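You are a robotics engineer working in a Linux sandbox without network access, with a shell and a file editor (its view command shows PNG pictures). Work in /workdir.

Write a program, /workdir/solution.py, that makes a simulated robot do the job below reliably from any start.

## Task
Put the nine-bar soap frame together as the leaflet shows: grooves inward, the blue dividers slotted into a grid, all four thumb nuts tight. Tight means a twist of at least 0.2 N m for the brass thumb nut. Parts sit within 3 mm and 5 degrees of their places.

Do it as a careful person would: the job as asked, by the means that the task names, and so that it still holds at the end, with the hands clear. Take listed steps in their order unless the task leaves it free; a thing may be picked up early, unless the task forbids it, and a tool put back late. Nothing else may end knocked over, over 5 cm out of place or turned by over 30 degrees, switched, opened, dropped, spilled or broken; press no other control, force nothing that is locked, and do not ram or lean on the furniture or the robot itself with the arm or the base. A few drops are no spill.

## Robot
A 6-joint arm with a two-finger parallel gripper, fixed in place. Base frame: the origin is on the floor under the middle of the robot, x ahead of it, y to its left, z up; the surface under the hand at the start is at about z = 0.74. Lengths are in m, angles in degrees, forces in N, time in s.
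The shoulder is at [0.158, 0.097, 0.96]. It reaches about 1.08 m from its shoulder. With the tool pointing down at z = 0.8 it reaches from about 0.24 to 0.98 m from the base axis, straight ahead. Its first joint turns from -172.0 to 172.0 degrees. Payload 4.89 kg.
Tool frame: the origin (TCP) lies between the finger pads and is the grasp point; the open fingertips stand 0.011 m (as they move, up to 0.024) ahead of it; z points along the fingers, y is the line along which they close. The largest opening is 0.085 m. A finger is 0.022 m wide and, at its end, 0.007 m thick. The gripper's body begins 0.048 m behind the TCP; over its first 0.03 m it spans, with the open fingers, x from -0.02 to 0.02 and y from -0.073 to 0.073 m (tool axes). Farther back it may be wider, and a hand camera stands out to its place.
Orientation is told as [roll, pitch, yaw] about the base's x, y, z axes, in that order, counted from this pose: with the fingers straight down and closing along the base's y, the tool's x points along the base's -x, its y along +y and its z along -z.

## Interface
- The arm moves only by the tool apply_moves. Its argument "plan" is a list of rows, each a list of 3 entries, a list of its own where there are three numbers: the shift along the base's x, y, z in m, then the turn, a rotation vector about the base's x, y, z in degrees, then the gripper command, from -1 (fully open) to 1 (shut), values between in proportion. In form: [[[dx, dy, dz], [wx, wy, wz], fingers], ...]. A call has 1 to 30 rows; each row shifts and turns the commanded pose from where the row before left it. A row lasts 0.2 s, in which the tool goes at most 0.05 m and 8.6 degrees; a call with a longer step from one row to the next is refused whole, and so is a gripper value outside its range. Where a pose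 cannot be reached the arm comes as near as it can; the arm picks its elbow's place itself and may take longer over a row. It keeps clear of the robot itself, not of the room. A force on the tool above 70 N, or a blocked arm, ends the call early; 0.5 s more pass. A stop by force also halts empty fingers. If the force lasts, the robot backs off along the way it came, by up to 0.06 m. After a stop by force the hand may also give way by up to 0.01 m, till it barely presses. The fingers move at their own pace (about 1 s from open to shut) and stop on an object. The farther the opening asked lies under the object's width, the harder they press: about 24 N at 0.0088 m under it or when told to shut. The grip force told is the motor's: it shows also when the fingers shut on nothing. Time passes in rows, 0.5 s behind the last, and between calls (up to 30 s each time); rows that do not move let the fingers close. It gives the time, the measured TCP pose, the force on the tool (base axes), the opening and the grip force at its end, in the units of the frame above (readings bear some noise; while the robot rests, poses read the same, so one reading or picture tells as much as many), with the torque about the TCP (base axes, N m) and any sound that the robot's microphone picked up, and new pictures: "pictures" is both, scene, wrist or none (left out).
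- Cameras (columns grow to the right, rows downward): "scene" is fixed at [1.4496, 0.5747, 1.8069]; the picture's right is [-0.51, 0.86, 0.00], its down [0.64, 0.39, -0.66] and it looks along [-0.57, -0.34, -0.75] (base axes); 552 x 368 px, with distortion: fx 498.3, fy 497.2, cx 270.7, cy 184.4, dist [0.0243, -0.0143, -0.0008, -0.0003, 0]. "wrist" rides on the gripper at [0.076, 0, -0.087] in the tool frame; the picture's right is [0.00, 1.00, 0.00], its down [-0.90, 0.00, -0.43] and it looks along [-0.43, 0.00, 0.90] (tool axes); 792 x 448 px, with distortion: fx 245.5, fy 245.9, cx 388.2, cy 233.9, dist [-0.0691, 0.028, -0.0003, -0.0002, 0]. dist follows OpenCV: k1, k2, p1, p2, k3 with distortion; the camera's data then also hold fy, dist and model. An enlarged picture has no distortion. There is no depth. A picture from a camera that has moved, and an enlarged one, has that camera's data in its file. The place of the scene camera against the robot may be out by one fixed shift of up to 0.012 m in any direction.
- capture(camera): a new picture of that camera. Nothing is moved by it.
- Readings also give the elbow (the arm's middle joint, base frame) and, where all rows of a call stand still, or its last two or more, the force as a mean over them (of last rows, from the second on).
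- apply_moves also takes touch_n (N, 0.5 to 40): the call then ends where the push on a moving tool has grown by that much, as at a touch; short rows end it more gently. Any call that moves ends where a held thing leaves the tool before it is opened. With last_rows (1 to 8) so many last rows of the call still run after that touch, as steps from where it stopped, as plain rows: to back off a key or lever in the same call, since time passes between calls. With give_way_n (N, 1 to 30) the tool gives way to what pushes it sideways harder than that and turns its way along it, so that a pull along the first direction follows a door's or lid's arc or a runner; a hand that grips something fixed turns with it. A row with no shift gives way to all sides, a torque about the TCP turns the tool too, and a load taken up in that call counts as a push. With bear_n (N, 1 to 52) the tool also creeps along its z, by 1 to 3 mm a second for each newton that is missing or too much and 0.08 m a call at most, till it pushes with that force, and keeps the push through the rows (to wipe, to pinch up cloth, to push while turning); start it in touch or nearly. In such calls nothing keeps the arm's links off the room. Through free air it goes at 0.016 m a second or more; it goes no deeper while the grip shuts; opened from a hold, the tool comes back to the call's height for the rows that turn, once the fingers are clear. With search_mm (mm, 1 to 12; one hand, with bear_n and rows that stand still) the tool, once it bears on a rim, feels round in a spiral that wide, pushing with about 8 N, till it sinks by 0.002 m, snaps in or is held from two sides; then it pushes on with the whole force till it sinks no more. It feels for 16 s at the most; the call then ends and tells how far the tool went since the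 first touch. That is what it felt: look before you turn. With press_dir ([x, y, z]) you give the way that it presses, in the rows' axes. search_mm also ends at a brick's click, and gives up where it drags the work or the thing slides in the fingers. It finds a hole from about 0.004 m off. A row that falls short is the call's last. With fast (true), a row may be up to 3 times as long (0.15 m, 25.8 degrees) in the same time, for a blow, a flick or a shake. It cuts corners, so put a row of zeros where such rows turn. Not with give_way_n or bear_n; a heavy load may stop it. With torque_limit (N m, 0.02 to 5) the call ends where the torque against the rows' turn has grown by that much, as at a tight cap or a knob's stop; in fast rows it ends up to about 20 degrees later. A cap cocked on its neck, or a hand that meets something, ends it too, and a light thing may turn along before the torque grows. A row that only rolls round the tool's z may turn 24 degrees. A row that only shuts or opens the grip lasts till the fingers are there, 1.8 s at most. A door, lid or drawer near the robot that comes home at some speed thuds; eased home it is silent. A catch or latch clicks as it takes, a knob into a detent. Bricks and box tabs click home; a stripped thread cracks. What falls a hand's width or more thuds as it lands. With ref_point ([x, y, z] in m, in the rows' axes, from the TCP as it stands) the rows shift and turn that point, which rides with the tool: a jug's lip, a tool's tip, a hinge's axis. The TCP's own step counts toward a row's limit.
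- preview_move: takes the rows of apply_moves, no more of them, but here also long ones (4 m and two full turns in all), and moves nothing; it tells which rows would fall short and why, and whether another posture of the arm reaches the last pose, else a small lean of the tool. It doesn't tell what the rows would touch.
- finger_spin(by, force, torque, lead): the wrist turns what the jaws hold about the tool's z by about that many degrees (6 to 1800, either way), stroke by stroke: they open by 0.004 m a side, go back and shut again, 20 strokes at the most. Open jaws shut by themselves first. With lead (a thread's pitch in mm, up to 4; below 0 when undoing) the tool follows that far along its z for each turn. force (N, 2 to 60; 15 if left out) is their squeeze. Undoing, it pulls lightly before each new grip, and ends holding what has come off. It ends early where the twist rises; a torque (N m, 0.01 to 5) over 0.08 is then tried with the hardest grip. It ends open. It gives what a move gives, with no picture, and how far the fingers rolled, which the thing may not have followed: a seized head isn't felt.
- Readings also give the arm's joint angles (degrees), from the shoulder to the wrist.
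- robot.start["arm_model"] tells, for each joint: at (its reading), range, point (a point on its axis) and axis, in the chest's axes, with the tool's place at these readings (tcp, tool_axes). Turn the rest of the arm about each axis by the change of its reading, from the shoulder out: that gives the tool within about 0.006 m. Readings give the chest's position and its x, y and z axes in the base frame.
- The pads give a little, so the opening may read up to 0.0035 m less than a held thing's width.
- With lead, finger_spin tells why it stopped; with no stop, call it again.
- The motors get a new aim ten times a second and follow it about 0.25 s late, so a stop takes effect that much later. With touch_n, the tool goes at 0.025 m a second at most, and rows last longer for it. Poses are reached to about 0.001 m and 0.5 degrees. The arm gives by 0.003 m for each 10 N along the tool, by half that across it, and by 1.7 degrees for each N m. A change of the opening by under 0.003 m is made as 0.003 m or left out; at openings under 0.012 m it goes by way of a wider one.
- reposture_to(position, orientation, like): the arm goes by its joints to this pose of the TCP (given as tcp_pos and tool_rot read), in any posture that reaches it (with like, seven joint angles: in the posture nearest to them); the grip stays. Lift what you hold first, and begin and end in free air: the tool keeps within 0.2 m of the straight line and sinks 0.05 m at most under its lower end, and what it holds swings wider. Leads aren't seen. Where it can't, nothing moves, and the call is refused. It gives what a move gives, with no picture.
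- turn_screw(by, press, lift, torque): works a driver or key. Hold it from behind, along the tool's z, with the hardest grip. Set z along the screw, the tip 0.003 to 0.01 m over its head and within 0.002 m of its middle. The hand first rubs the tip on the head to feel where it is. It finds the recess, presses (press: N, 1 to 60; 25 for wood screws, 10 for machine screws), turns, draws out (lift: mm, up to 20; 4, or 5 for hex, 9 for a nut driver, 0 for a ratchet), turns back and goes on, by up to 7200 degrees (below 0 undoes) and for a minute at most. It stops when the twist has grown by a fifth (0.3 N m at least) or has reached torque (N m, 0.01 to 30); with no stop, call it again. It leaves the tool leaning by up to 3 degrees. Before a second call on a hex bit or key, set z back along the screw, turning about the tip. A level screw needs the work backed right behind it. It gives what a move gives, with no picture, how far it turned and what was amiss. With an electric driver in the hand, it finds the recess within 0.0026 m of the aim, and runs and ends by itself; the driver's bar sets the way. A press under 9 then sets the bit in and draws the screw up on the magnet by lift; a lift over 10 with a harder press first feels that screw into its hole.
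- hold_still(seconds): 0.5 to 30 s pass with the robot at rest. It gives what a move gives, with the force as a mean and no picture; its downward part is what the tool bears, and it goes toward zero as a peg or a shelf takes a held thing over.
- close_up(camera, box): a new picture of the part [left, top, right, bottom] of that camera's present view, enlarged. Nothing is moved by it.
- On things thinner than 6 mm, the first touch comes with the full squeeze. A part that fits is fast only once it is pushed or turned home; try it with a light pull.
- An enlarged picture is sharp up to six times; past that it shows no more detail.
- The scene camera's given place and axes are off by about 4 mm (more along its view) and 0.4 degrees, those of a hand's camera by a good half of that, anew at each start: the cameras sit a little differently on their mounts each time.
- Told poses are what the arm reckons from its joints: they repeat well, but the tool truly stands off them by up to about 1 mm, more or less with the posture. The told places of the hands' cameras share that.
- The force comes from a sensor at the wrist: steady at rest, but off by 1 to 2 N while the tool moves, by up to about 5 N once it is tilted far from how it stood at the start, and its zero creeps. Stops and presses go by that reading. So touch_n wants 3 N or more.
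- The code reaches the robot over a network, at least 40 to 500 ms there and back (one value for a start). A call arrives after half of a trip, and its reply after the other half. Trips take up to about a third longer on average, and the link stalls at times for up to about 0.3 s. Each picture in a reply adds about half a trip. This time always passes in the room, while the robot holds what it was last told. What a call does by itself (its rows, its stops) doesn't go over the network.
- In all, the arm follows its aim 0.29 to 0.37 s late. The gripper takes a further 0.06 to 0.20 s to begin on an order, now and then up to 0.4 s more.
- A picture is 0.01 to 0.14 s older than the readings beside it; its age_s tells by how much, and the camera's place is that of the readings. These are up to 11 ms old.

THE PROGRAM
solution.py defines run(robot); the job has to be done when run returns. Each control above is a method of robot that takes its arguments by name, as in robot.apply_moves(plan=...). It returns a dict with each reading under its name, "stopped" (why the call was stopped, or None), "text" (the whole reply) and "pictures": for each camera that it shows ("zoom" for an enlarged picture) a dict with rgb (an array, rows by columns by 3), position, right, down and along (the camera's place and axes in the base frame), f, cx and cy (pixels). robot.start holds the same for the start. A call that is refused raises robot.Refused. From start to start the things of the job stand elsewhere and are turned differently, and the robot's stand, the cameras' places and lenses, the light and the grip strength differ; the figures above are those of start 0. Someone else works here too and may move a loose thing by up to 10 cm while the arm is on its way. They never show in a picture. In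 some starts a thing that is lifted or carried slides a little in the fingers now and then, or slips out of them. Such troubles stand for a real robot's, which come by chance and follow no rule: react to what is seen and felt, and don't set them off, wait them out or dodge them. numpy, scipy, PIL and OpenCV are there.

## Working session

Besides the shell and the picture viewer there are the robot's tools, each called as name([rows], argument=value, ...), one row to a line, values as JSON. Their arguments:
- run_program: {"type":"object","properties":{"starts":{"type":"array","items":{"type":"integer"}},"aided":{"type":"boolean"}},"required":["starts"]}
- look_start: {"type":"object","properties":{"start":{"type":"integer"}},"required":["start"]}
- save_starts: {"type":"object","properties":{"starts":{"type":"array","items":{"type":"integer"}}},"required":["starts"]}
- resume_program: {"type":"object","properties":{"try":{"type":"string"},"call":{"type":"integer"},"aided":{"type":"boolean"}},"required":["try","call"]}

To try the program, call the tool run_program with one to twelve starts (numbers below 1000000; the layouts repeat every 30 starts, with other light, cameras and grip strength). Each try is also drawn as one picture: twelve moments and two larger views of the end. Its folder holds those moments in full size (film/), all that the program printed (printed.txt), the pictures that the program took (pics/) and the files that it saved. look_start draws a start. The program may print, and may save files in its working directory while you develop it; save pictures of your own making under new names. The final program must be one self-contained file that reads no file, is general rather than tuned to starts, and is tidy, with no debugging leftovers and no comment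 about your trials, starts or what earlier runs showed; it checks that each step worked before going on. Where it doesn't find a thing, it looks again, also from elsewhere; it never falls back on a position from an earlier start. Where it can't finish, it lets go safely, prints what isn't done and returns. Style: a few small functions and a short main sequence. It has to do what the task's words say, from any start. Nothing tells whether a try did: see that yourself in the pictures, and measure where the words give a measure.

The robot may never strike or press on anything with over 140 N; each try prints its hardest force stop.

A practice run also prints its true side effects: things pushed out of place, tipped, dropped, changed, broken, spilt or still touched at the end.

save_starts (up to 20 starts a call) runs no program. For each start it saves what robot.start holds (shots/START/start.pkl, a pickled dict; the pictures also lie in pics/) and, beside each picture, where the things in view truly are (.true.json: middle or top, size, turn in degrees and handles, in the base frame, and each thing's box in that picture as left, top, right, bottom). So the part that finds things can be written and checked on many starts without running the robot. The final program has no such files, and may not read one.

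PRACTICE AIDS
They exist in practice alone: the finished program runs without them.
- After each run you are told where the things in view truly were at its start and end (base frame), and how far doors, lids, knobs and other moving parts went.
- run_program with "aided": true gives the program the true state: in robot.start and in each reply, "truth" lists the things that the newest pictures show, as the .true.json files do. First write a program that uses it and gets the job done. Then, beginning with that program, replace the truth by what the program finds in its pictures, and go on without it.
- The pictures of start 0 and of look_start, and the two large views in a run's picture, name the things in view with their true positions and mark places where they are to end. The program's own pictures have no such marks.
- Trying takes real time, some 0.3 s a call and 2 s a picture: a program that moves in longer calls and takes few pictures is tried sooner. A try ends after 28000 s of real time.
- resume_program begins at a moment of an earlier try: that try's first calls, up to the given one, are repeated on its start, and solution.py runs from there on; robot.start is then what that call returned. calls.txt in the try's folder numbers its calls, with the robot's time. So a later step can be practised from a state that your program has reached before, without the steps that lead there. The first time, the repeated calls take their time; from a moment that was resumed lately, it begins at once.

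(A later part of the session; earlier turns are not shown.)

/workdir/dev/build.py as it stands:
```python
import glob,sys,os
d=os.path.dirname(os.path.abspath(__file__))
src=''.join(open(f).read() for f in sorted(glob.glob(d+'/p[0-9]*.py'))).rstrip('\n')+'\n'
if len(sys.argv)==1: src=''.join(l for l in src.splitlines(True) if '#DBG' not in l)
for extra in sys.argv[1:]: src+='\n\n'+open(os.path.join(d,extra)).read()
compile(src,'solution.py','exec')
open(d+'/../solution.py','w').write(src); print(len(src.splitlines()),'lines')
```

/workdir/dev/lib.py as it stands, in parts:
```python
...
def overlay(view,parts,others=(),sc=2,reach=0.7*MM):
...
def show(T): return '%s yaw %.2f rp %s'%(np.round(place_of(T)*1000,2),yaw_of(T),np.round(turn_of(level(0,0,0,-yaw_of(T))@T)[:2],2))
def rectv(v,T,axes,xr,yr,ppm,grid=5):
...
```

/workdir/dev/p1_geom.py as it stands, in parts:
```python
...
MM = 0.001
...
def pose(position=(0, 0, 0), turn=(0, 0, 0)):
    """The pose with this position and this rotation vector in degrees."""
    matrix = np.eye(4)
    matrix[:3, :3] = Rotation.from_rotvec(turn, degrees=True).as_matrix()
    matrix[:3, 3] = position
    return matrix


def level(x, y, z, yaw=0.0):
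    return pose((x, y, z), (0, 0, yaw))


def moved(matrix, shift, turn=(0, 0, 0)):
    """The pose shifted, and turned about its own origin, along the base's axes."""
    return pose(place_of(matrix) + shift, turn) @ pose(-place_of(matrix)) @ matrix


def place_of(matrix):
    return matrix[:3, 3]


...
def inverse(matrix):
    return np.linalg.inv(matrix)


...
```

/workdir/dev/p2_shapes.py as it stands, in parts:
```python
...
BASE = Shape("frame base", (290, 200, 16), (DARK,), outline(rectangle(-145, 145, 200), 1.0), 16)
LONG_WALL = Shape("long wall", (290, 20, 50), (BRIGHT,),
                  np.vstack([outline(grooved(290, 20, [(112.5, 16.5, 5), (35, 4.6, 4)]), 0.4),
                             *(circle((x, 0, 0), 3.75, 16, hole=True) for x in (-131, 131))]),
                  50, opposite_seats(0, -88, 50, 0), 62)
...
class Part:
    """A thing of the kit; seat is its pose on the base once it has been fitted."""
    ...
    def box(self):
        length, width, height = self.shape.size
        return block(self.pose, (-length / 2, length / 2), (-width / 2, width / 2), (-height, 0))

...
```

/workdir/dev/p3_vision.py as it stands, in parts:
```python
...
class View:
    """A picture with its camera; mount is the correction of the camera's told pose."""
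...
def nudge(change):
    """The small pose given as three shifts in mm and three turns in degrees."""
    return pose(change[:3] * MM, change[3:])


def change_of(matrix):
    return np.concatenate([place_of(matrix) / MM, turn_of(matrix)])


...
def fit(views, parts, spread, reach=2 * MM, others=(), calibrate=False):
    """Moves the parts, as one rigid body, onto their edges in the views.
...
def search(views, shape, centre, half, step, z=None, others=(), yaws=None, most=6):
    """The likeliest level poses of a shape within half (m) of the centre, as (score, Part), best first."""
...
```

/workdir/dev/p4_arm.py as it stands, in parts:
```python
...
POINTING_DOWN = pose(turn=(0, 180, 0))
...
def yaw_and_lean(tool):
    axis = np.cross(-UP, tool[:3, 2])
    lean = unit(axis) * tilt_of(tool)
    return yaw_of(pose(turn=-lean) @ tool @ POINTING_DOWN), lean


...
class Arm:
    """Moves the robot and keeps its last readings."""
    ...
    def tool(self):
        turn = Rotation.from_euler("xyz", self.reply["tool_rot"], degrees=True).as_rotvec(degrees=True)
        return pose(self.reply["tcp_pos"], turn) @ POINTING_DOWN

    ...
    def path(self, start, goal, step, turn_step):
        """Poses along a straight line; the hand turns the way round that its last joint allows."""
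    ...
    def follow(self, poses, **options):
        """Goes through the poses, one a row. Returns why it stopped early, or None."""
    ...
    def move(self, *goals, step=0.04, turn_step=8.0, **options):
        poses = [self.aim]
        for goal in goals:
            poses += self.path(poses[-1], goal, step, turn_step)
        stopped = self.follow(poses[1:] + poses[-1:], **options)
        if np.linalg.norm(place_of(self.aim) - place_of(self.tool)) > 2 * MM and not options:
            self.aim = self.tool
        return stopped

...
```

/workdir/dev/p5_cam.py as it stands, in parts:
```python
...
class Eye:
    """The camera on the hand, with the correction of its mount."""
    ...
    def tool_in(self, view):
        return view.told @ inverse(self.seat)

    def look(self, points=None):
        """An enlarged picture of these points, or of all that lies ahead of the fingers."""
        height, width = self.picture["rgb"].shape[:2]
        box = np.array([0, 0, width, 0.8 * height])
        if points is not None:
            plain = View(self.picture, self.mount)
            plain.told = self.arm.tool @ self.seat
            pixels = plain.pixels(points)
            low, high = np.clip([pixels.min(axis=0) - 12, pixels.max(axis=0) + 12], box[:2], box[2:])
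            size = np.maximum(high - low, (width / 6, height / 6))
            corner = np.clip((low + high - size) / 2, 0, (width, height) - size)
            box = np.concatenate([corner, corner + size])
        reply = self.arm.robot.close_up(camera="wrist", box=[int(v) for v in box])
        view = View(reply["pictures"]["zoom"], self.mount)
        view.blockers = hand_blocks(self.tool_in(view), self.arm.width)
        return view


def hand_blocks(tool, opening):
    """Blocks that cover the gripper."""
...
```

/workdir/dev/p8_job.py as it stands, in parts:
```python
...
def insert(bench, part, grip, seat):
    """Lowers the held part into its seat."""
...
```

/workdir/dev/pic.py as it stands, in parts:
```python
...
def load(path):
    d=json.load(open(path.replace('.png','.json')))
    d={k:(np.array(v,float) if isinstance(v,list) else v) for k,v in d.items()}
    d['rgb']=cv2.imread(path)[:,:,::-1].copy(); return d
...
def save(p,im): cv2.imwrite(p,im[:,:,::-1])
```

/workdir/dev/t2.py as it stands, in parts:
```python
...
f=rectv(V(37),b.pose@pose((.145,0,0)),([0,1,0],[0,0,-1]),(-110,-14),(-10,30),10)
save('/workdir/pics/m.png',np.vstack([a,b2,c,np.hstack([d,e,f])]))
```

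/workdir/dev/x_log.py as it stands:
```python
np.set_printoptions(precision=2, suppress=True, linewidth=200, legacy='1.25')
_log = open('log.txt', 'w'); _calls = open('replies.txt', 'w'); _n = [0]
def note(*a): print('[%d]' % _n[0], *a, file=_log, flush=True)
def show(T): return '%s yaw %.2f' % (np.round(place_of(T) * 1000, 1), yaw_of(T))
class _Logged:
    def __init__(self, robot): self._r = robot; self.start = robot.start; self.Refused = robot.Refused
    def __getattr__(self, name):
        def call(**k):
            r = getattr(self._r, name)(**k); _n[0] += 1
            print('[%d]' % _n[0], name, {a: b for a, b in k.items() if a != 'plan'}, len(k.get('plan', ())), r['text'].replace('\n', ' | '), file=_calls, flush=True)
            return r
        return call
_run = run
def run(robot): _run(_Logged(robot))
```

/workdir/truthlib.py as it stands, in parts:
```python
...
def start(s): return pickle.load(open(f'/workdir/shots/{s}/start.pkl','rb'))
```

```bash
cd /workdir/runs/; grep " T " 014*/log.txt | cut -c1-200
```

```text
[5] T [-0.07 -0.07 -0.  ] 6.7 [ 0.35 -0.35  1.5 ] [-0.06  0.11 -0.01] 9.1 [ 0.85 -0.84  2.3 ] [-0.12  0.12 -0.  ] [ 0.56  0.44 -0.  ]
[19] T [ 0.14  0.28 -0.  ] 7.3 [ 0.43 -0.7   1.3 ] [-0.14  0.17 -0.02] 9.2 [ 0.64 -0.91  2.3 ] [-0.11  0.09 -0.01] [0.49 0.65 0.1 ]
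[27] T [ 0.21  0.92 -0.  ] 6.9 [ 0.21 -0.63  1.7 ] [-0.11  0.09 -0.01] 8.5 [ 1.42 -2.26  2.6 ] [-0.03 -0.01  0.02] [0.35 0.65 0.1 ]
[35] T [ 0.07  1.34 -0.  ] 6.6 [ 0.   -1.55  1.3 ] [-0.09  0.08 -0.04] 7.5 [ 0.5  -3.75 -2.89] [0.1  0.18 0.02] [0.28 1.14 0.1 ]
[45] T [ 0.21  1.77 -0.  ] 6.6 [-0.07 -2.05  0.2 ] [-0.1  -0.06 -0.18] 6.7 [ 0.5  -1.92 -5.4 ] [-0.06  0.05 -0.13] [-0.14  1.71 -0.2 ]
[60] T [-0.21 -0.5  -0.  ] 7.2 [ 0.28 -0.56  1.5 ] [-0.09  0.14 -0.01] 9.5 [ 1.06 -0.63  2.3 ] [-0.08  0.07  0.01] [ 0.14 -0.83 -0.  ]
[71] T [ 0.07 -1.2  -0.  ] 7.3 [ 0.28 -0.42  1.9 ] [-0.08  0.11 -0.02] 9.6 [ 0.78 -0.49  2.6 ] [-0.06  0.11 -0.05] [ 0.28 -1.11 -0.  ]
[80] T [-0.21 -1.63 -0.  ] 7.2 [ 0.57 -0.28  1.3 ] [-0.08  0.18 -0.  ] 9.2 [1.7  0.57 1.7 ] [-0.2   0.1   0.02] [ 0.28 -0.97  0.1 ]
[87] T [ 0.14 -1.84 -0.  ] 7.0 [ 0.57 -0.28  1.8 ] [-0.18  0.05  0.04] 7.6 [ 0.91  2.47 -1.2 ] [-0.21  0.05 -0.  ] [ 0.14 -1.12  0.  ]
[101] T [ 0.28  0.   -0.  ] 6.4 [-0.07 -0.49  1.7 ] [-0.1   0.03  0.01] 9.0 [-0.71 -0.14  1.1 ] [-0.06  0.11 -0.01] [ 0.49  0.37 -0.  ]
[113] T [ 0.92  0.07 -0.  ] 7.3 [-0.14  0.29  1.6 ] [ 0.01  0.01 -0.01] 8.9 [-0.28  0.    1.8 ] [-0.02  0.04 -0.02] [ 0.64 -0.19 -0.  ]
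[123] T [ 1.63 -0.07 -0.  ] 6.8 [-0.42 -0.14  2.5 ] [-0.04  0.06 -0.01] 9.0 [-0.56 -0.56  1.7 ] [-0.11  0.09 -0.01] [ 1.48  0.23 -0.  ]
[130] T [-0.49 -0.07 -0.  ] 6.8 [0.07 0.07 1.3 ] [-0.01  0.13 -0.02] 7.3 [ 2.47  0.21 -1.6 ] [-0.03  0.1  -0.02] [ 0.07  0.08 -0.  ]
[137] T [-1.13 -0.14 -0.  ] 5.9 [-0.35 -0.21  1.8 ] [-0.06 -0.   -0.03] 6.0 [ 0.43 -1.   -5.  ] [ 0.02 -0.01 -0.04] [-1.49  0.08  0.  ]
[145] T [-1.48 -0.07 -0.  ] 6.1 [ 0.64 -0.21  0.6 ] [-0.06 -0.19 -0.02] 6.2 [ 0.85 -1.   -5.5 ] [ 0.01 -0.13 -0.02] [-1.56  0.01  0.  ]
```

```bash
cd /workdir/dev && ls ../runs/013_start19/pics | grep png | tr '\n' ' '; grep -E "^\[(2[1-7]|4[6-8])\]" ../runs/013_start19/replies.txt | cut -c1-230; cat > t9.py <<'EOF'
from lib import *
P='/workdir/runs/013_start19/pics/%03d_zoom.png'
M=nudge(np.array([-1.24,-0.59,-2.17,-0.14,0.11,0.03]))
import pickle; st=pickle.load(open('../shots/19/start.pkl','rb'))
class R: pass
r=R(); r.start=st; arm=Arm(r); eye=Eye(arm); print(eye.seat)
def V(i,w=.02):
    v=View(load(P%i),M); v.blockers=hand_blocks(eye.tool_in(v),w); return v
v=V(47); tool=eye.tool_in(v)
w=Part(LONG_WALL,tool@pose((.00032,-.00078,-.00865))@POINTING_DOWN)
print(fit([v],[w],(2,.5,2,.1,1,.3)),change_of(inverse(tool@POINTING_DOWN)@w.pose))
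v2=V(48); b=Part(BASE,level(.6467,.2767,.756,134.78)); print(fit([v2],[b],(3,3,.5,.02,.02,1),3*MM,[w.box()]),show(b.pose))
a=overlay(v,[w],sc=1); c=overlay(v2,[b,w],sc=1)
d=rectv(v,w.pose,([1,0,0],[0,1,0]),(-104,-5),(-14,14),16)
save('/workdir/pics/m.png',np.vstack([np.hstack([a,c[:a.shape[0]] if c.shape[0]>=a.shape[0] else np.pad(c,((0,a.shape[0]-c.shape[0]),(0,0),(0,0)))]),d]))
EOF
python3 t9.py
```

```text
000_scene.png 000_wrist.png 002_scene.png 004_zoom.png 007_zoom.png 009_zoom.png 012_zoom.png 014_zoom.png 017_zoom.png 019_zoom.png 022_zoom.png 029_zoom.png 032_zoom.png 033_zoom.png 040_zoom.png 041_zoom.png 048_zoom.png 049_zoom.png 057_zoom.png 058_zoom.png [21] apply_moves {'touch_n': 6} 13 time_s: 65.8 | tcp_pos: [0.4516, 0.4375, 0.7803] | tool_rot: [0.0, 0.2, -130.9] | ft_force: [-0.1, -0.7, 0.8] | wrist_torque: [0.11, -0.03, 0.0] | grip_width: 0.0329 | gripper_force: 0.0 | joint 
[22] apply_moves {} 1 time_s: 67.4 | tcp_pos: [0.4515, 0.4375, 0.7803] | tool_rot: [0.0, 0.2, -130.9] | ft_force: [0.0, -0.4, 0.9] | mean force: [-0.41, -0.29, 1.24] | wrist_torque: [0.25, -0.12, 0.04] | grip_width: 0.0199 | gripp
[23] apply_moves {} 8 time_s: 69.7 | tcp_pos: [0.4522, 0.4378, 0.8446] | tool_rot: [0.0, 0.1, -130.9] | ft_force: [0.5, -0.9, -2.4] | wrist_torque: [0.13, 0.07, 0.01] | grip_width: 0.0199 | gripper_force: 41.7 | joint angles: [35.
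[24] close_up {'camera': 'wrist', 'box': [321, 0, 476, 321]} 0 1.35 times; it has an f, cx and cy of its own
[25] apply_moves {} 15 time_s: 73.9 | tcp_pos: [0.5847, 0.2149, 0.8787] | tool_rot: [0.0, 0.2, -44.9] | ft_force: [0.7, -1.0, -2.5] | wrist_torque: [0.16, 0.08, -0.02] | grip_width: 0.0199 | gripper_force: 41.7 | joint angles: [8.
[26] close_up {'camera': 'wrist', 'box': [320, 0, 473, 320]} 0 1.35 times; it has an f, cx and cy of its own
[27] close_up {'camera': 'wrist', 'box': [341, 0, 792, 358]} 0 1.20 times; it has an f, cx and cy of its own
[46] apply_moves {} 4 time_s: 100.5 | tcp_pos: [0.5849, 0.2146, 0.8689] | tool_rot: [-0.1, 0.0, -44.9] | ft_force: [-0.5, -0.5, -2.2] | wrist_torque: [0.11, -0.09, 0.0] | grip_width: 0.0199 | gripper_force: 42.1 | joint angles: [8
[47] close_up {'camera': 'wrist', 'box': [320, 0, 473, 320]} 0 1.35 times; it has an f, cx and cy of its own
[48] close_up {'camera': 'wrist', 'box': [336, 0, 792, 358]} 0 1.20 times; it has an f, cx and cy of its own
[[-0.   -0.9  -0.43  0.07]
 [ 1.   -0.   -0.   -0.  ]
 [ 0.   -0.43  0.9  -0.09]
 [ 0.    0.    0.    1.  ]]Traceback (most recent call last):
  File "/workdir/dev/t9.py", line 9, in <module>
    v=V(47); tool=eye.tool_in(v)
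  File "/workdir/dev/t9.py", line 8, in V
    v=View(load(P%i),M); v.blockers=hand_blocks(eye.tool_in(v),w); return v
           ~~~~^^^^^
  File "/workdir/dev/pic.py", line 3, in load
    d=json.load(open(path.replace('.png','.json')))
                ~~~~^^^^^^^^^^^^^^^^^^^^^^^^^^^^^^
FileNotFoundError: [Errno 2] No such file or directory: '/workdir/runs/013_start19/pics/047_zoom.json'
```

View /workdir/pics/m.png

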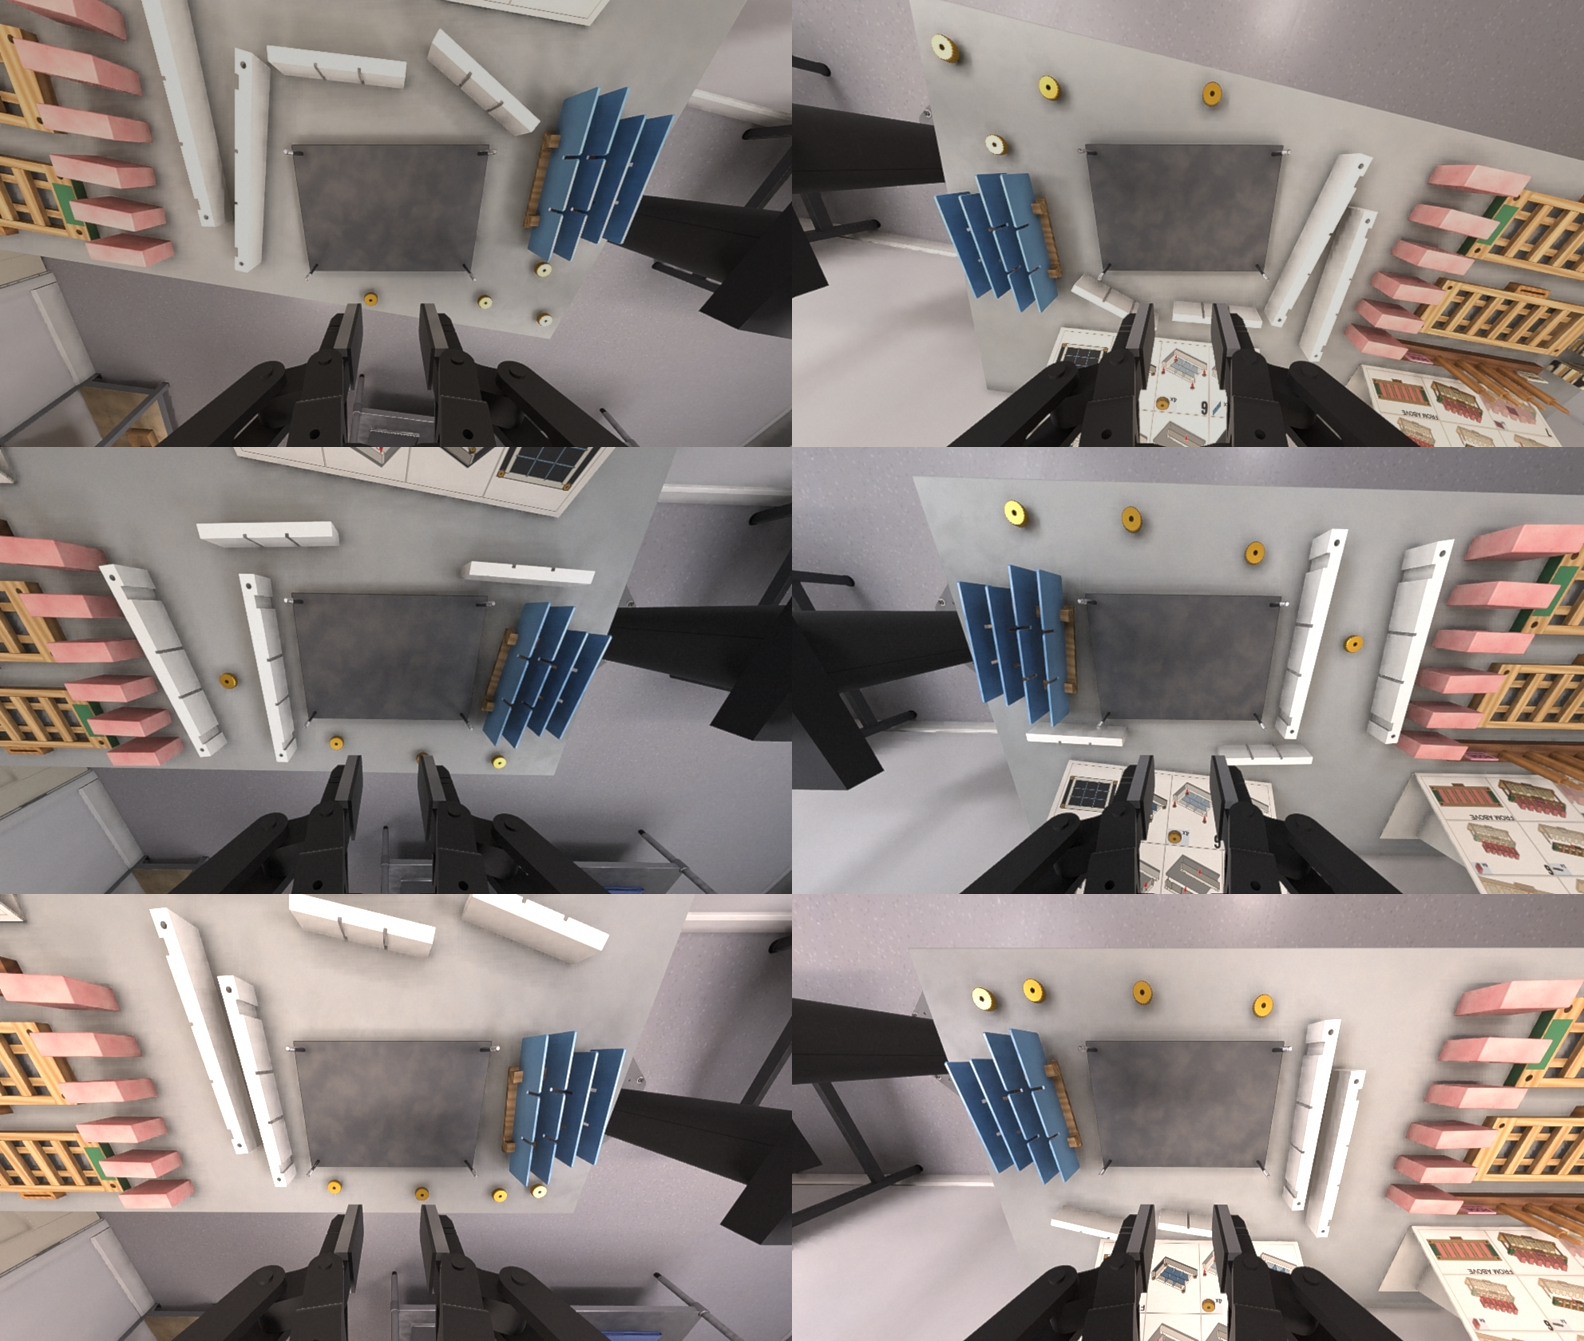

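```bash
cd /workdir/dev && rm -f ../pics/m.png; sed -i 's/V(47)/V(57)/; s/V(48)/V(58)/; s/print(eye.seat)/print(place_of(eye.seat)*1000)/' t9.py && python3 t9.py; python3 - <<'EOF'
import sys; sys.path.insert(0,'..')
from lib import *; from truthlib import *
class R: pass
for s in range(0,30,2):
    r=R(); r.start=start(s); e=Eye(Arm(r)); print(s,place_of(e.seat)*1000,e.seat[:3,2],round(e.picture['f']),e.picture['rgb'].shape)
EOF
```

```text
[ 75.    -0.75 -86.4 ]
1.0 [-0.29 -0.7   8.61 -0.    0.03 -0.15]
0.9770114942528736 [646.57 276.19 755.99] yaw 134.90 rp [0. 0.]
0 [ 76.35   0.65 -86.57] [-0.43  0.    0.9 ] 246 (448, 792, 3)
2 [ 74.9  -0.5 -86.5] [-0.43  0.    0.9 ] 246 (448, 792, 3)
4 [ 75.1   0.3 -86.7] [-0.43  0.    0.9 ] 246 (448, 792, 3)
6 [ 74.9   -0.37 -86.6 ] [-0.43 -0.    0.9 ] 246 (448, 792, 3)
8 [ 76.7    0.33 -86.6 ] [-0.43 -0.    0.9 ] 246 (448, 792, 3)
10 [ 76.35  -1.02 -86.53] [-0.43  0.    0.9 ] 246 (448, 792, 3)
12 [ 75.8    0.78 -86.5 ] [-0.43 -0.    0.9 ] 246 (448, 792, 3)
14 [ 76.05   0.8  -86.37] [-0.43 -0.    0.9 ] 246 (448, 792, 3)
16 [ 76.    1.  -86.4] [-0.43  0.    0.9 ] 246 (448, 792, 3)
18 [ 75.95   0.52 -86.73] [-0.43  0.    0.9 ] 246 (448, 792, 3)
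20 [ 75.3  -0.5 -86.3] [-0.43 -0.    0.9 ] 246 (448, 792, 3)
22 [ 75.95   0.65 -86.67] [-0.43 -0.    0.9 ] 246 (448, 792, 3)
24 [ 75.45  -1.1  -86.23] [-0.43  0.    0.9 ] 246 (448, 792, 3)
26 [ 76.5   0.1 -86.5] [-0.43  0.    0.9 ] 246 (448, 792, 3)
28 [ 75.95   0.8  -86.53] [-0.43  0.    0.9 ] 246 (448, 792, 3)
```

View /workdir/pics/m.png

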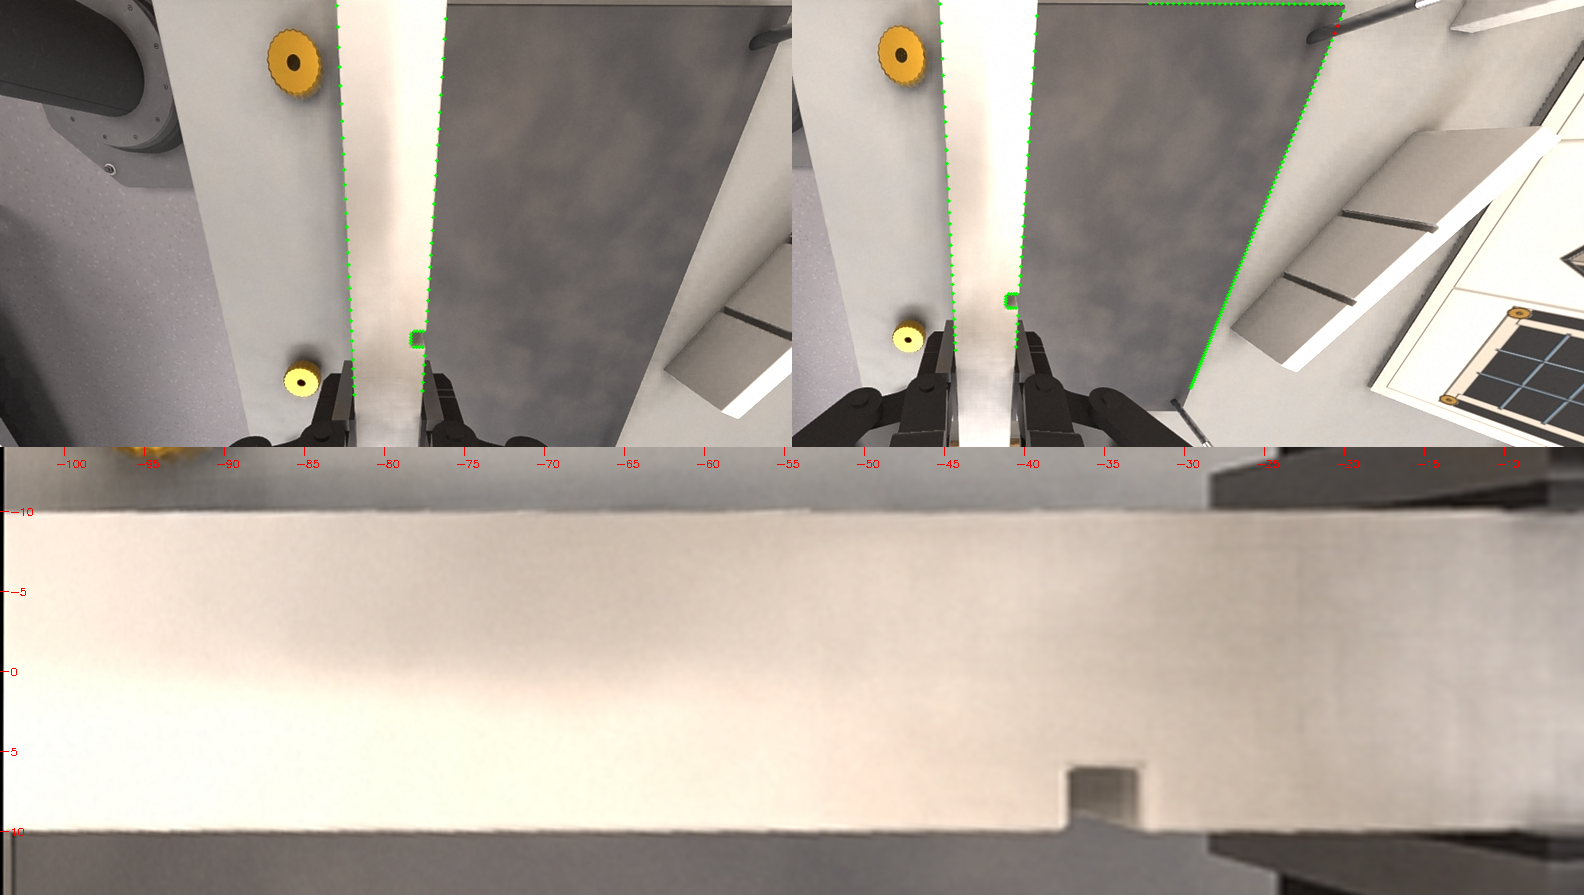

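```bash
cd /workdir/dev && python3 - <<'EOF'
import sys,re,glob; sys.path.insert(0,'..')
from lib import *
for run in ('013_start19',):
    fs=sorted(glob.glob(f'../runs/{run}/pics/*zoom.png')); k=0; tool=None
    for l in open(f'../runs/{run}/replies.txt'):
        m=re.search(r'tcp_pos: (\[[^\]]*\]) \| tool_rot: (\[[^\]]*\])',l)
        if m: tool=pose(eval(m[1]),Rotation.from_euler('xyz',eval(m[2]),degrees=True).as_rotvec(degrees=True))@POINTING_DOWN
        if 'close_up' in l:
            v=View(load(fs[k])); k+=1; S=inverse(tool)@v.told
            print(fs[k-1][-12:],'yaw %.0f'%yaw_and_lean(tool)[0],place_of(S)*1000,S[:3,2]*57.3,place_of(tool)*1000)
EOF
```

```text
004_zoom.png yaw 45 [ 75.94  -1.11 -86.5 ] [-24.67  -0.02  51.72] [ 651.8  288.2 1079.8]
007_zoom.png yaw 45 [ 75.51  -1.11 -86.44] [-24.6   -0.05  51.75] [ 645.8  277.5 1080.3]
009_zoom.png yaw -45 [ 74.37   0.06 -86.36] [-24.59  -0.1   51.76] [ 646.   277.6 1080.2]
012_zoom.png yaw -135 [ 75.8    1.17 -86.53] [-24.7   -0.08  51.7 ] [ 646.   277.4 1080.2]
014_zoom.png yaw -135 [ 75.72   0.96 -86.53] [-24.7   -0.07  51.7 ] [645.8 277.7 910.1]
017_zoom.png yaw -45 [ 74.58   0.24 -86.46] [-24.67  -0.1   51.72] [646.3 277.1 910.1]
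019_zoom.png yaw 45 [ 75.66  -1.14 -86.6 ] [-24.58   0.    51.76] [646.2 277.3 910. ]
022_zoom.png yaw -131 [ 75.92   0.77 -86.34] [-24.73  -0.05  51.69] [439.1 422.9 935.2]
029_zoom.png yaw -131 [ 75.6    0.66 -86.57] [-24.67  -0.09  51.72] [452.2 437.8 844.6]
032_zoom.png yaw -45 [ 74.9    0.06 -86.24] [-24.66  -0.07  51.72] [584.7 214.9 878.7]
033_zoom.png yaw -45 [ 74.97   0.13 -86.54] [-24.67  -0.07  51.72] [584.7 214.9 878.7]
040_zoom.png yaw -45 [ 74.76   0.34 -86.44] [-24.67  -0.07  51.72] [585.2 214.6 868.9]
041_zoom.png yaw -45 [ 74.76   0.34 -86.34] [-24.67  -0.07  51.72] [585.2 214.6 868.9]
048_zoom.png yaw -45 [ 74.54   0.41 -86.37] [-24.62  -0.12  51.74] [585.3 214.6 868.8]
049_zoom.png yaw -45 [ 74.61   0.34 -86.37] [-24.62  -0.12  51.74] [585.3 214.6 868.8]
057_zoom.png yaw -45 [ 74.95   0.12 -86.4 ] [-24.66  -0.05  51.72] [584.9 214.6 868.9]
058_zoom.png yaw -45 [ 74.88   0.05 -86.4 ] [-24.66  -0.05  51.72] [584.9 214.6 868.9]
```

```bash
cd /workdir/dev && python3 - <<'EOF'
s=open('p5_cam.py').read()
s=s.replace('''        view = View(reply["pictures"]["zoom"], self.mount)
''','''        view = View(reply["pictures"]["zoom"], self.mount)
        # The camera's told place is not quite in step with the tool's; what counts is the tool's.
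        view.told = moved(view.told, place_of(self.arm.tool) - place_of(self.tool_in(view)))
''')
open('p5_cam.py','w').write(s)
s=open('p4_arm.py').read()
s=s.replace("stopped = self.follow(poses[1:] + poses[-1:], **options)","stopped = self.follow(poses[1:] + 2 * poses[-1:], **options)")
open('p4_arm.py','w').write(s)
EOF
python3 build.py x_log.py; cat > ../lg.sh <<'EOF'
#!/bin/bash
# lg.sh run [from-call] : compact log
f=$(ls -d /workdir/runs/$1*/ | head -1)log.txt
awk -v a=${2:-0} -v b=${3:-99999} '{n=substr($1,2)+0; if(n>=a&&n<=b)print}' $f | grep -v -E "search|^\[[0-9]+\]     |hover|lifted" | sed -E 's/ +/ /g; s/\[ /[/g; s/ \]/]/g' | cut -c1-${4:-190}
EOF
chmod +x ../lg.sh
```

```text
1100 lines
```

run_program(starts=[19])

```text
start 19: the program ran to its end; ended at 561 s after 271 calls; force stops 0; side effects: bm nut2 is still touched; picture: runs/015_start19/film.png
truly, at the start (base frame, m): frame base middle [0.646, 0.278, 0.779], turned -45.0 degrees; long wall middle [0.518, 0.419, 0.765], turned -138.0 degrees; end wall middle [0.627, 0.571, 0.765], turned 129.0 degrees; long divider strip middle [0.754, 0.08, 0.78], turned 48.0 degrees; short divider strip middle [0.804, 0.035, 0.78], turned 48.0 degrees; long wall middle [0.451, 0.439, 0.765], turned -131.0 degrees; end wall middle [0.755, 0.402, 0.765], turned 112.0 degrees; long divider strip middle [0.779, 0.057, 0.78], turned 48.0 degrees; short divider strip middle [0.829, 0.013, 0.78], turned 48.0 degrees; brass thumb nut middle [0.426, 0.558, 0.748], turned 115.0 degrees; brass thumb nut middle [0.465, 0.27, 0.748], turned 160.0 degrees; brass thumb nut middle [0.586, 0.127, 0.748], turned -153.0 degrees; brass thumb nut middle [0.639, 0.056, 0.748], turned -47.0 degrees
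truly, at the end (base frame, m): frame base middle [0.645, 0.277, 0.779], turned -46.0 degrees; long wall middle [0.582, 0.215, 0.781], turned -45.0 degrees; end wall middle [0.565, 0.357, 0.781], turned -135.0 degrees; long divider strip middle [0.626, 0.258, 0.788], turned -46.0 degrees; short divider strip middle [0.669, 0.252, 0.788], turned 45.0 degrees; long wall middle [0.707, 0.339, 0.781], turned 135.0 degrees; end wall middle [0.723, 0.196, 0.781], turned 45.0 degrees; long divider strip middle [0.662, 0.295, 0.788], turned -46.0 degrees; short divider strip middle [0.62, 0.302, 0.788], turned 45.0 degrees; brass thumb nut middle [0.465, 0.27, 0.748], turned 160.0 degrees; brass thumb nut middle [0.674, 0.122, 0.835], turned 176.0 degrees; brass thumb nut middle [0.639, 0.056, 0.748], turned -47.0 degrees; divider holder middle [0.79, 0.048, 0.752], turned -42.0 degrees
Not done: the thumb nut does not go into its place
```

```bash
/workdir/lg.sh 015
```

```text
[16] calibrated [0.9696969696969697, 0.9166666666666666, 0.9696969696969697] [645.9 277.4 756.] yaw 134.81 [-0.4 -1.05 -2.52 -0.14 0.09 -0.01]
[16] leaflet [(0.86, '[843.8 593.4 740.] yaw -40.19'), (0.62, '[501.8 138. 740.] yaw 134.81')]
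[18] relocate long wall 0.86 [518.1 418.9 790.] yaw -138.53 [0.52 -0.4 0. -0. -0. 0.07]
[18] take long wall (0, 0, 0, 0) room 15 cost 0
[21] settle 1 [0.12 -0.17 -0.7 -0.2 0. -0.13]
[23] closed 0.0199 42.0 [-0.1, -1.3, 0.9] [0.31, -0.12, 0.03]
[25] grip 1.0 [-0.71 0.21 -0.23 0.02 0.15 -0.12] now [1.02 0.21 -9.27] width 19.9
[27] grip 1.0 [0.15 -0.01 -0.44 0.06 0.09 0.02] now [0.87 0.2 -8.83] width 19.9
[28] frame 0.98 [-0.53 0.8 -0.02 0. 0. 0.09]
[31] settle 2 [0.07 -0.12 0.06 -0.08 -0.05 0.11]
[32] descend 8.8 of 9.0 None [0.2, 0.0, -1.8] [0.11, 0.03, 0.05] [-0.11 0.71 8.8 0. 0.1 0.]
[33] descend 52.7 of 53.2 None [0.4, -0.6, -2.5] [0.12, 0.01, 0.03] [0.59 -0.21 52.7 -0. 0. -0.]
[34] descend 6.3 of 6.5 None [-0.1, -0.6, -0.7] [0.2, 0.15, 0.03] [-0.13 0. 6.3 -0. 0. -0.]
[40] frame 0.93 [0.01 -0.03 0.23 -0.01 0. -0.01]
[40] check long wall 0.85 [0.02 -0.04 0.03 0.18 -0.06 -0.13]
[42] relocate long wall 0.91 [451.2 438.4 790.] yaw -130.91 [0.54 -0.15 0. -0. -0. -0.26]
[42] take long wall (0, 0, 0, 0) room 50 cost 0
[44] settle 0 [-0.05 0.18 -0.5 -0.2 0. 0.09]
[46] closed 0.0199 41.7 [-0.6, 0.1, 2.8] [-0.25, 0.27, 0.02]
[48] grip 1.0 [-0.56 0.21 -0.49 0. 0.02 -0.06] now [0.14 0.21 -9.71] width 19.9
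[51] grip 1.0 [-0.1 -0.06 -0.04 -0.07 0.01 -0.08] now [0.24 0.15 -9.67] width 19.9
[52] frame 0.79 [0.81 -0.2 0.02 0. -0. 0.15]
[60] settle 7 [-0.18 -0.08 -0.05 -0.14 -0.08 0.08]
[61] descend 8.7 of 9.0 None [-0.6, -0.5, -2.3] [0.1, -0.11, -0.02] [0.3 -0.6 8.7 -0. 0. 0.]
[62] descend 53.6 of 53.3 None [0.4, 0.0, -1.7] [0.09, 0.02, -0.07] [-0.19 0.1 53.6 0. -0. 0.1]
[63] descend 5.6 of 5.7 None [-0.2, -0.4, -0.4] [-0.09, -0.23, 0.0] [0.29 -0.16 5.6 0.1 0.2 -0.1]
[69] frame 0.88 [0.07 -0.05 0.03 0.01 -0. -0.05]
[69] check long wall 0.92 [0.05 -0.06 -0.28 0.17 0.04 -0.1]
[71] relocate end wall 1.0 [755.7 401.3 790.] yaw 111.52 [1.02 -0.18 -0. -0. 0. -0.01]
[71] take end wall (0, 0, 0, 0) room 19 cost 0
[73] settle 0 [0.14 0.24 -0.2 -0.2 0. -0.08]
[75] closed 0.0147 41.6 [0.2, -0.2, 0.7] [0.14, 0.06, 0.02]
[77] grip 1.0 [-0.22 0.11 -0.4 -0.05 -0.19 -0.11] now [0.18 0.11 -9.8] width 14.7
[79] grip 1.0 [0.19 0.04 -0.29 -0.05 0.29 0.03] now [-0.01 0.15 -9.51] width 14.7
[80] frame 0.84 [-0.69 -0.28 -0.45 -0.01 0.01 -0.09]
[82] settle 1 [-0.2 0.02 -0.17 0. 0.1 -0.07]
[83] descend 9.3 of 9.0 None [-0.3, -0.8, -0.5] [0.1, -0.07, 0.01] [0.42 0.27 9.3 0. -0. -0.]
[84] descend 40.4 of 40.7 None [-0.8, -0.4, -0.8] [0.08, -0.1, 0.0] [-0.28 -0.07 40.4 0. -0. -0.]
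[85] descend 6.2 of 6.3 None [0.0, -0.6, 0.7] [0.12, -0.08, 0.0] [-0.14 -0.15 6.2 0. -0.1 -0.]
[91] frame 0.87 [0.08 0.11 -0.12 0.01 -0.01 0.02]
[91] check end wall 0.99 [0.18 0.11 -0.63 0.37 -0.17 0.33]
[93] relocate end wall 0.96 [627.4 570.6 790.] yaw 128.76 [1.66 -0.09 0. -0. -0. -0.05]
[93] take end wall (0, 0, 0, 0) room 48 cost 0
[95] settle 0 [-0.03 0.26 0.1 0.1 0.1 0.16]
[97] closed 0.015 41.8 [0.0, -0.1, 0.6] [0.01, -0.09, 0.04]
[99] grip 1.0 [-0.26 -0.05 -0.47 -0.07 -0.12 -0.] now [0.13 -0.05 -9.53] width 15.0
[102] grip 0.98 [0.28 0.13 -0.33 0.01 0.37 -0.03] now [-0.15 0.08 -9.2] width 14.7
[103] frame 0.9 [0.34 0.37 0.68 -0. -0. 0.04]
[106] settle 2 [-0.08 -0.09 0.16 0.06 0.05 0.]
[107] descend 8.8 of 9.0 None [-0.4, -0.3, -0.4] [0.07, -0.09, 0.03] [0.51 0.21 8.8 -0. -0. 0.]
[108] descend 41.1 of 41.2 None [-0.5, 0.0, -1.1] [0.01, -0.04, 0.01] [-0.42 -0.07 41.1 -0. -0. 0.]
[109] descend 6.2 of 6.1 None [0.0, 0.3, -0.7] [-0.04, -0.03, 0.02] [-0.06 -0.07 6.2 -0. -0. 0.]
[115] frame 0.85 [-0.08 0.26 0.11 0. 0.02 -0.03]
[115] check end wall 0.9 [-0.31 -0.09 -0.38 -0.34 -0.18 0.12]
[117] relocate long divider 0.75 [753.9 79.2 812.] yaw 48.05 [0.51 0.11 0. 0. 0. -0.01]
[117] take long divider (0, -15, 0, 0) room 10 cost 4
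[119] settle 0 [-0.22 -0.08 -0.3 -0.2 0.1 -0.15]
[121] closed 0.0028 36.9 [-0.5, -0.5, 0.9] [0.07, -0.1, 0.02]
[123] grip 1.0 [-0.23 -0.01 -0.72 -0.03 -0.4 -0.12] now [-15.11 -0.01 -6.91] width 2.8
[125] grip 1.0 [0.16 0.01 0.65 0.02 0.15 -0.02] now [-15.26 0. -7.56] width 2.8
[126] frame 0.9 [-0.13 0.02 -0.18 -0. 0.01 0.03]
[136] settle 9 [-0.22 -0.21 -0.17 0. 0.05 -0.03]
[137] descend 9.3 of 9.0 None [-0.8, 0.0, 0.2] [0.02, -0.11, 0.04] [-0.21 0.14 9.3 -0. -0. -0.]
[138] descend 40.6 of 40.7 None [-0.3, -0.2, 0.1] [0.05, -0.05, 0.03] [0.21 -0.07 40.6 -0. -0. -0.]
[139] descend 5.4 of 6.1 None [-0.4, -0.3, 2.4] [-0.05, -0.2, 0.02] [-0.46 0. 5.4 0. -0.3 -0.]
[145] frame 0.83 [-0.04 -0.02 0.19 -0. 0. -0.04]
[145] check long divider 0.96 [0.84 -0.21 -0.12 0.01 -0.15 -0.1]
[147] relocate long divider 0.67 [779.3 56.5 812.] yaw 48.05 [0.62 0.08 -0. 0. -0. -0.03]
[147] take long divider (0, -15, 0, 0) room 119 cost 3
[149] settle 0 [-0.01 -0.29 0.2 0.1 0.1 0.05]
[151] closed 0.0028 37.0 [0.2, 0.1, 0.3] [0.0, 0.01, 0.04]
[153] grip 1.0 [-0.19 -0.04 -0.67 -0.07 -0.17 -0.14] now [-14.72 -0.04 -6.76] width 2.8
[155] grip 1.0 [-0.01 -0.06 -0.08 -0.04 -0.03 0.01] now [-14.73 0.02 -6.68] width 2.8
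[156] frame 0.97 [0.35 -0.13 -0.45 -0. 0.01 0.02]
[160] settle 3 [0.1 -0.03 -0.48 -0.08 -0.04 0.02]
[161] descend 9.6 of 9.0 None [-0.3, -0.2, 0.1] [0.05, -0.03, 0.02] [-0.17 -0.02 9.6 0. -0. 0.]
[162] descend 40.3 of 40.4 None [0.0, -0.4, 0.3] [0.07, -0.01, 0.02] [-0.28 -0.21 40.3 0. -0. 0.]
[163] descend 5.4 of 6.1 None [-0.2, 0.0, 0.5] [0.0, -0.05, 0.03] [-0.09 0.2 5.4 0. 0. -0.1]
[169] frame 0.93 [-0.36 0.15 0.19 0.01 0. -0.01]
[169] check long divider 0.99 [-0.35 -0.02 -0.3 -0.11 0.14 -0.17]
[171] relocate short divider 0.83 [828.3 13.2 812.] yaw 48.07 [1.22 0.42 0. 0. -0. -0.02]
[171] take short divider (0, 0, 0, 0) room 119 cost 0
[173] settle 0 [-0.17 -0.02 -0.6 -0. -0.1 0.07]
[175] closed 0.0028 37.1 [0.3, -0.1, 0.8] [0.03, 0.02, 0.03]
[177] grip 1.0 [-0.16 -0.04 -0.24 -0.05 -0.1 -0.18] now [0.45 -0.04 -7.56] width 2.8
[179] grip 1.0 [-0.09 0.02 -0.05 0.08 0.01 -0.] now [0.35 -0.06 -7.52] width 2.8
[180] frame 0.59 [-0.09 -0.14 0.23 -0.02 -0. 0.]
[184] settle 3 [-0.12 -0.19 0.21 -0.07 0.09 0.04]
[185] descend 8.6 of 9.0 None [-0.3, -0.2, 0.3] [0.03, -0.06, 0.03] [0.07 -0.1 8.6 -0. -0. 0.]
[186] descend 55.8 of 55.4 None [0.4, 0.2, 0.2] [-0.01, 0.04, 0.03] [0.07 0.02 55.8 -0. -0. 0.]
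[187] descend 5.0 of 5.6 None [0.0, -0.8, 0.2] [0.13, -0.06, 0.04] [-0.21 0.05 5. -0. -0.1 -0.]
[193] frame 0.81 [-0.1 0.29 0. 0.01 0.02 -0.01]
[193] check short divider 0.97 [-0.55 -0.24 -0.59 -0.12 0.06 0.14]
[195] relocate short divider 0.23 [195. 577.4 812.] yaw 134.31 [-2. -2.23 -0. 0. 0. 0.9]
[201] relocate short divider 1.0 [803.2 35.5 812.] yaw 47.67 [0.96 -0.05 -0. 0. 0. -0.01]
[201] take short divider (0, 0, 0, 0) room 119 cost 0
[203] settle 0 [-0.04 -0.13 0. -0.2 -0. 0.17]
[205] closed 0.0028 36.5 [-0.1, -0.5, 0.6] [0.06, -0.03, 0.02]
[207] grip 1.0 [-0.11 -0.02 -0.28 -0.03 -0.15 -0.17] now [-0.18 -0.02 -7.62] width 2.8
[209] grip 1.0 [0.07 -0.06 0.05 -0.07 0.01 -0.04] now [-0.26 -0.08 -7.67] width 2.8
[210] frame 0.93 [0.49 -0.37 -0.48 -0.01 -0. -0.01]
[213] settle 2 [-0.06 -0. -0.15 0.11 0.06 -0.08]
[214] descend 8.8 of 9.0 None [-0.1, -0.5, 0.4] [0.06, -0.02, 0.03] [-0.03 -0.28 8.8 0. -0. -0.]
[215] descend 55.1 of 55.2 None [-0.2, -0.7, 0.9] [0.1, -0.04, 0.02] [0.3 0.08 55.1 0. -0. -0.]
[216] descend 5.8 of 6.1 None [-0.3, -0.1, 2.5] [0.07, -0.13, 0.03] [-0.38 0.21 5.8 0. -0.2 -0.]
[222] frame 0.88 [-0.06 0.08 0.18 0. 0. -0.01]
[222] check short divider 0.88 [0.35 0.29 0.24 0.01 -0.13 0.45]
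[224] relocate thumb nut 0.9 [586.2 126.5 756.] yaw -0.00 [0.16 -0.73 -0. -0. 0. -0.]
[224] take thumb nut (30, 0, 0, 0) room 16 cost 0
[226] settle 0 [0.1 -0.24 -0.1 -0. -0.2 -0.1]
[228] closed 0.0259 41.4 [-0.3, -0.8, 0.5] [0.13, -0.08, 0.02]
[230] grip 1.0 [0.41 0.1 0.74 0.03 0.29 0.] now [0.7 -0.1 11.96] width 25.9
[232] grip 1.0 [-0.01 0. -0.01 -0.06 -0.01 0.02] now [0.69 -0.11 11.98] width 25.9
[233] frame 0.85 [-0.37 -0.07 -0.32 -0. 0.01 -0.03]
[236] settle 2 [0.11 0.04 -0.52 -0.07 -0.06 -0.06]
[237] descend 9.0 of 9.0 None [1.2, 1.5, 0.3] [0.14, -0.02, 0.03] [0.1 0.1 9. -0.1 0. 0.]
[238] descend 1.9 of 3.0 stopped in row 3: [0.0, -0.1, 0.6] [0.16, 0.03, 0.02] [0.4 -0.2 1.9 0.1 0.1 0.]
[239] descend 0.0 of 7.1 stopped in row 5: [0.5, -0.6, 0.7] [0.15, 0.03, 0.02] [0. 0. 0. -0. -0.1 -0.]
[241] grip 1.0 [0.12 0.02 0.01 -0.05 0. 0.04] now [0.79 -0.05 11.97] width 25.9
[242] frame 0.97 [-0.01 0.61 -0.11 -0.01 0. -0.22]
[249] settle 6 [-0.01 0.05 -0.24 0. 0.01 -0.02]
[250] descend 9.2 of 9.0 None [-0.6, 0.0, 0.0] [0.09, -0.03, 0.02] [-0.12 0.12 9.2 -0.1 -0. 0.]
[251] descend 1.3 of 2.8 stopped in row 3: [-0.7, 0.1, 0.5] [0.05, -0.08, 0.02] [0.2 0.3 1.3 0. -0. 0.]
[252] descend 0.0 of 7.5 stopped in row 4: [-0.7, -0.2, 0.5] [0.07, -0.11, 0.02] [0. 0.1 0. 0. -0. 0.]
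[254] grip 1.0 [0.02 0.03 0. 0.03 0.01 -0.02] now [0.82 -0.06 11.97] width 25.9
[255] frame 0.97 [-0.11 0.06 0.16 0. -0. -0.11]
[259] settle 3 [-0.02 0.22 0.42 0.02 0.02 -0.11]
[260] descend 9.0 of 9.0 None [-0.7, -0.5, 0.6] [0.12, -0.08, 0.01] [-0.21 0.32 9. -0.1 -0. 0.]
[261] descend 0.9 of 3.0 stopped in row 3: [-0.6, -0.7, 0.7] [0.13, -0.08, 0.0] [0.4 -0.1 0.9 0. -0. 0.]
[262] descend 0.0 of 8.1 stopped in row 4: [-0.4, -0.5, 0.7] [0.11, -0.09, 0.0] [0. 0. 0. 0. -0. 0.]
[264] grip 1.0 [0.05 0.04 -0.01 0.03 0.06 -0.03] now [0.89 -0.05 11.98] width 25.9
[265] frame 0.92 [0.47 0.13 0.08 -0.01 0. -0.08]
[267] settle 1 [0.1 -0.06 0.3 -0.01 0. -0.06]
[268] descend 8.5 of 9.0 None [-0.7, 0.2, 0.2] [0.0, -0.11, 0.02] [-0.22 -0.2 8.5 0. -0. -0.]
[269] descend 1.9 of 3.5 None [-1.1, -0.2, 5.2] [0.06, 0.06, 0.01] [0.2 0.4 1.9 0. -0. -0.]
[270] descend 0.0 of 7.6 stopped in row 4: [0.0, -0.1, 1.3] [0.06, 0.0, 0.01] [0. 0. 0. 0. -0. -0.]
```

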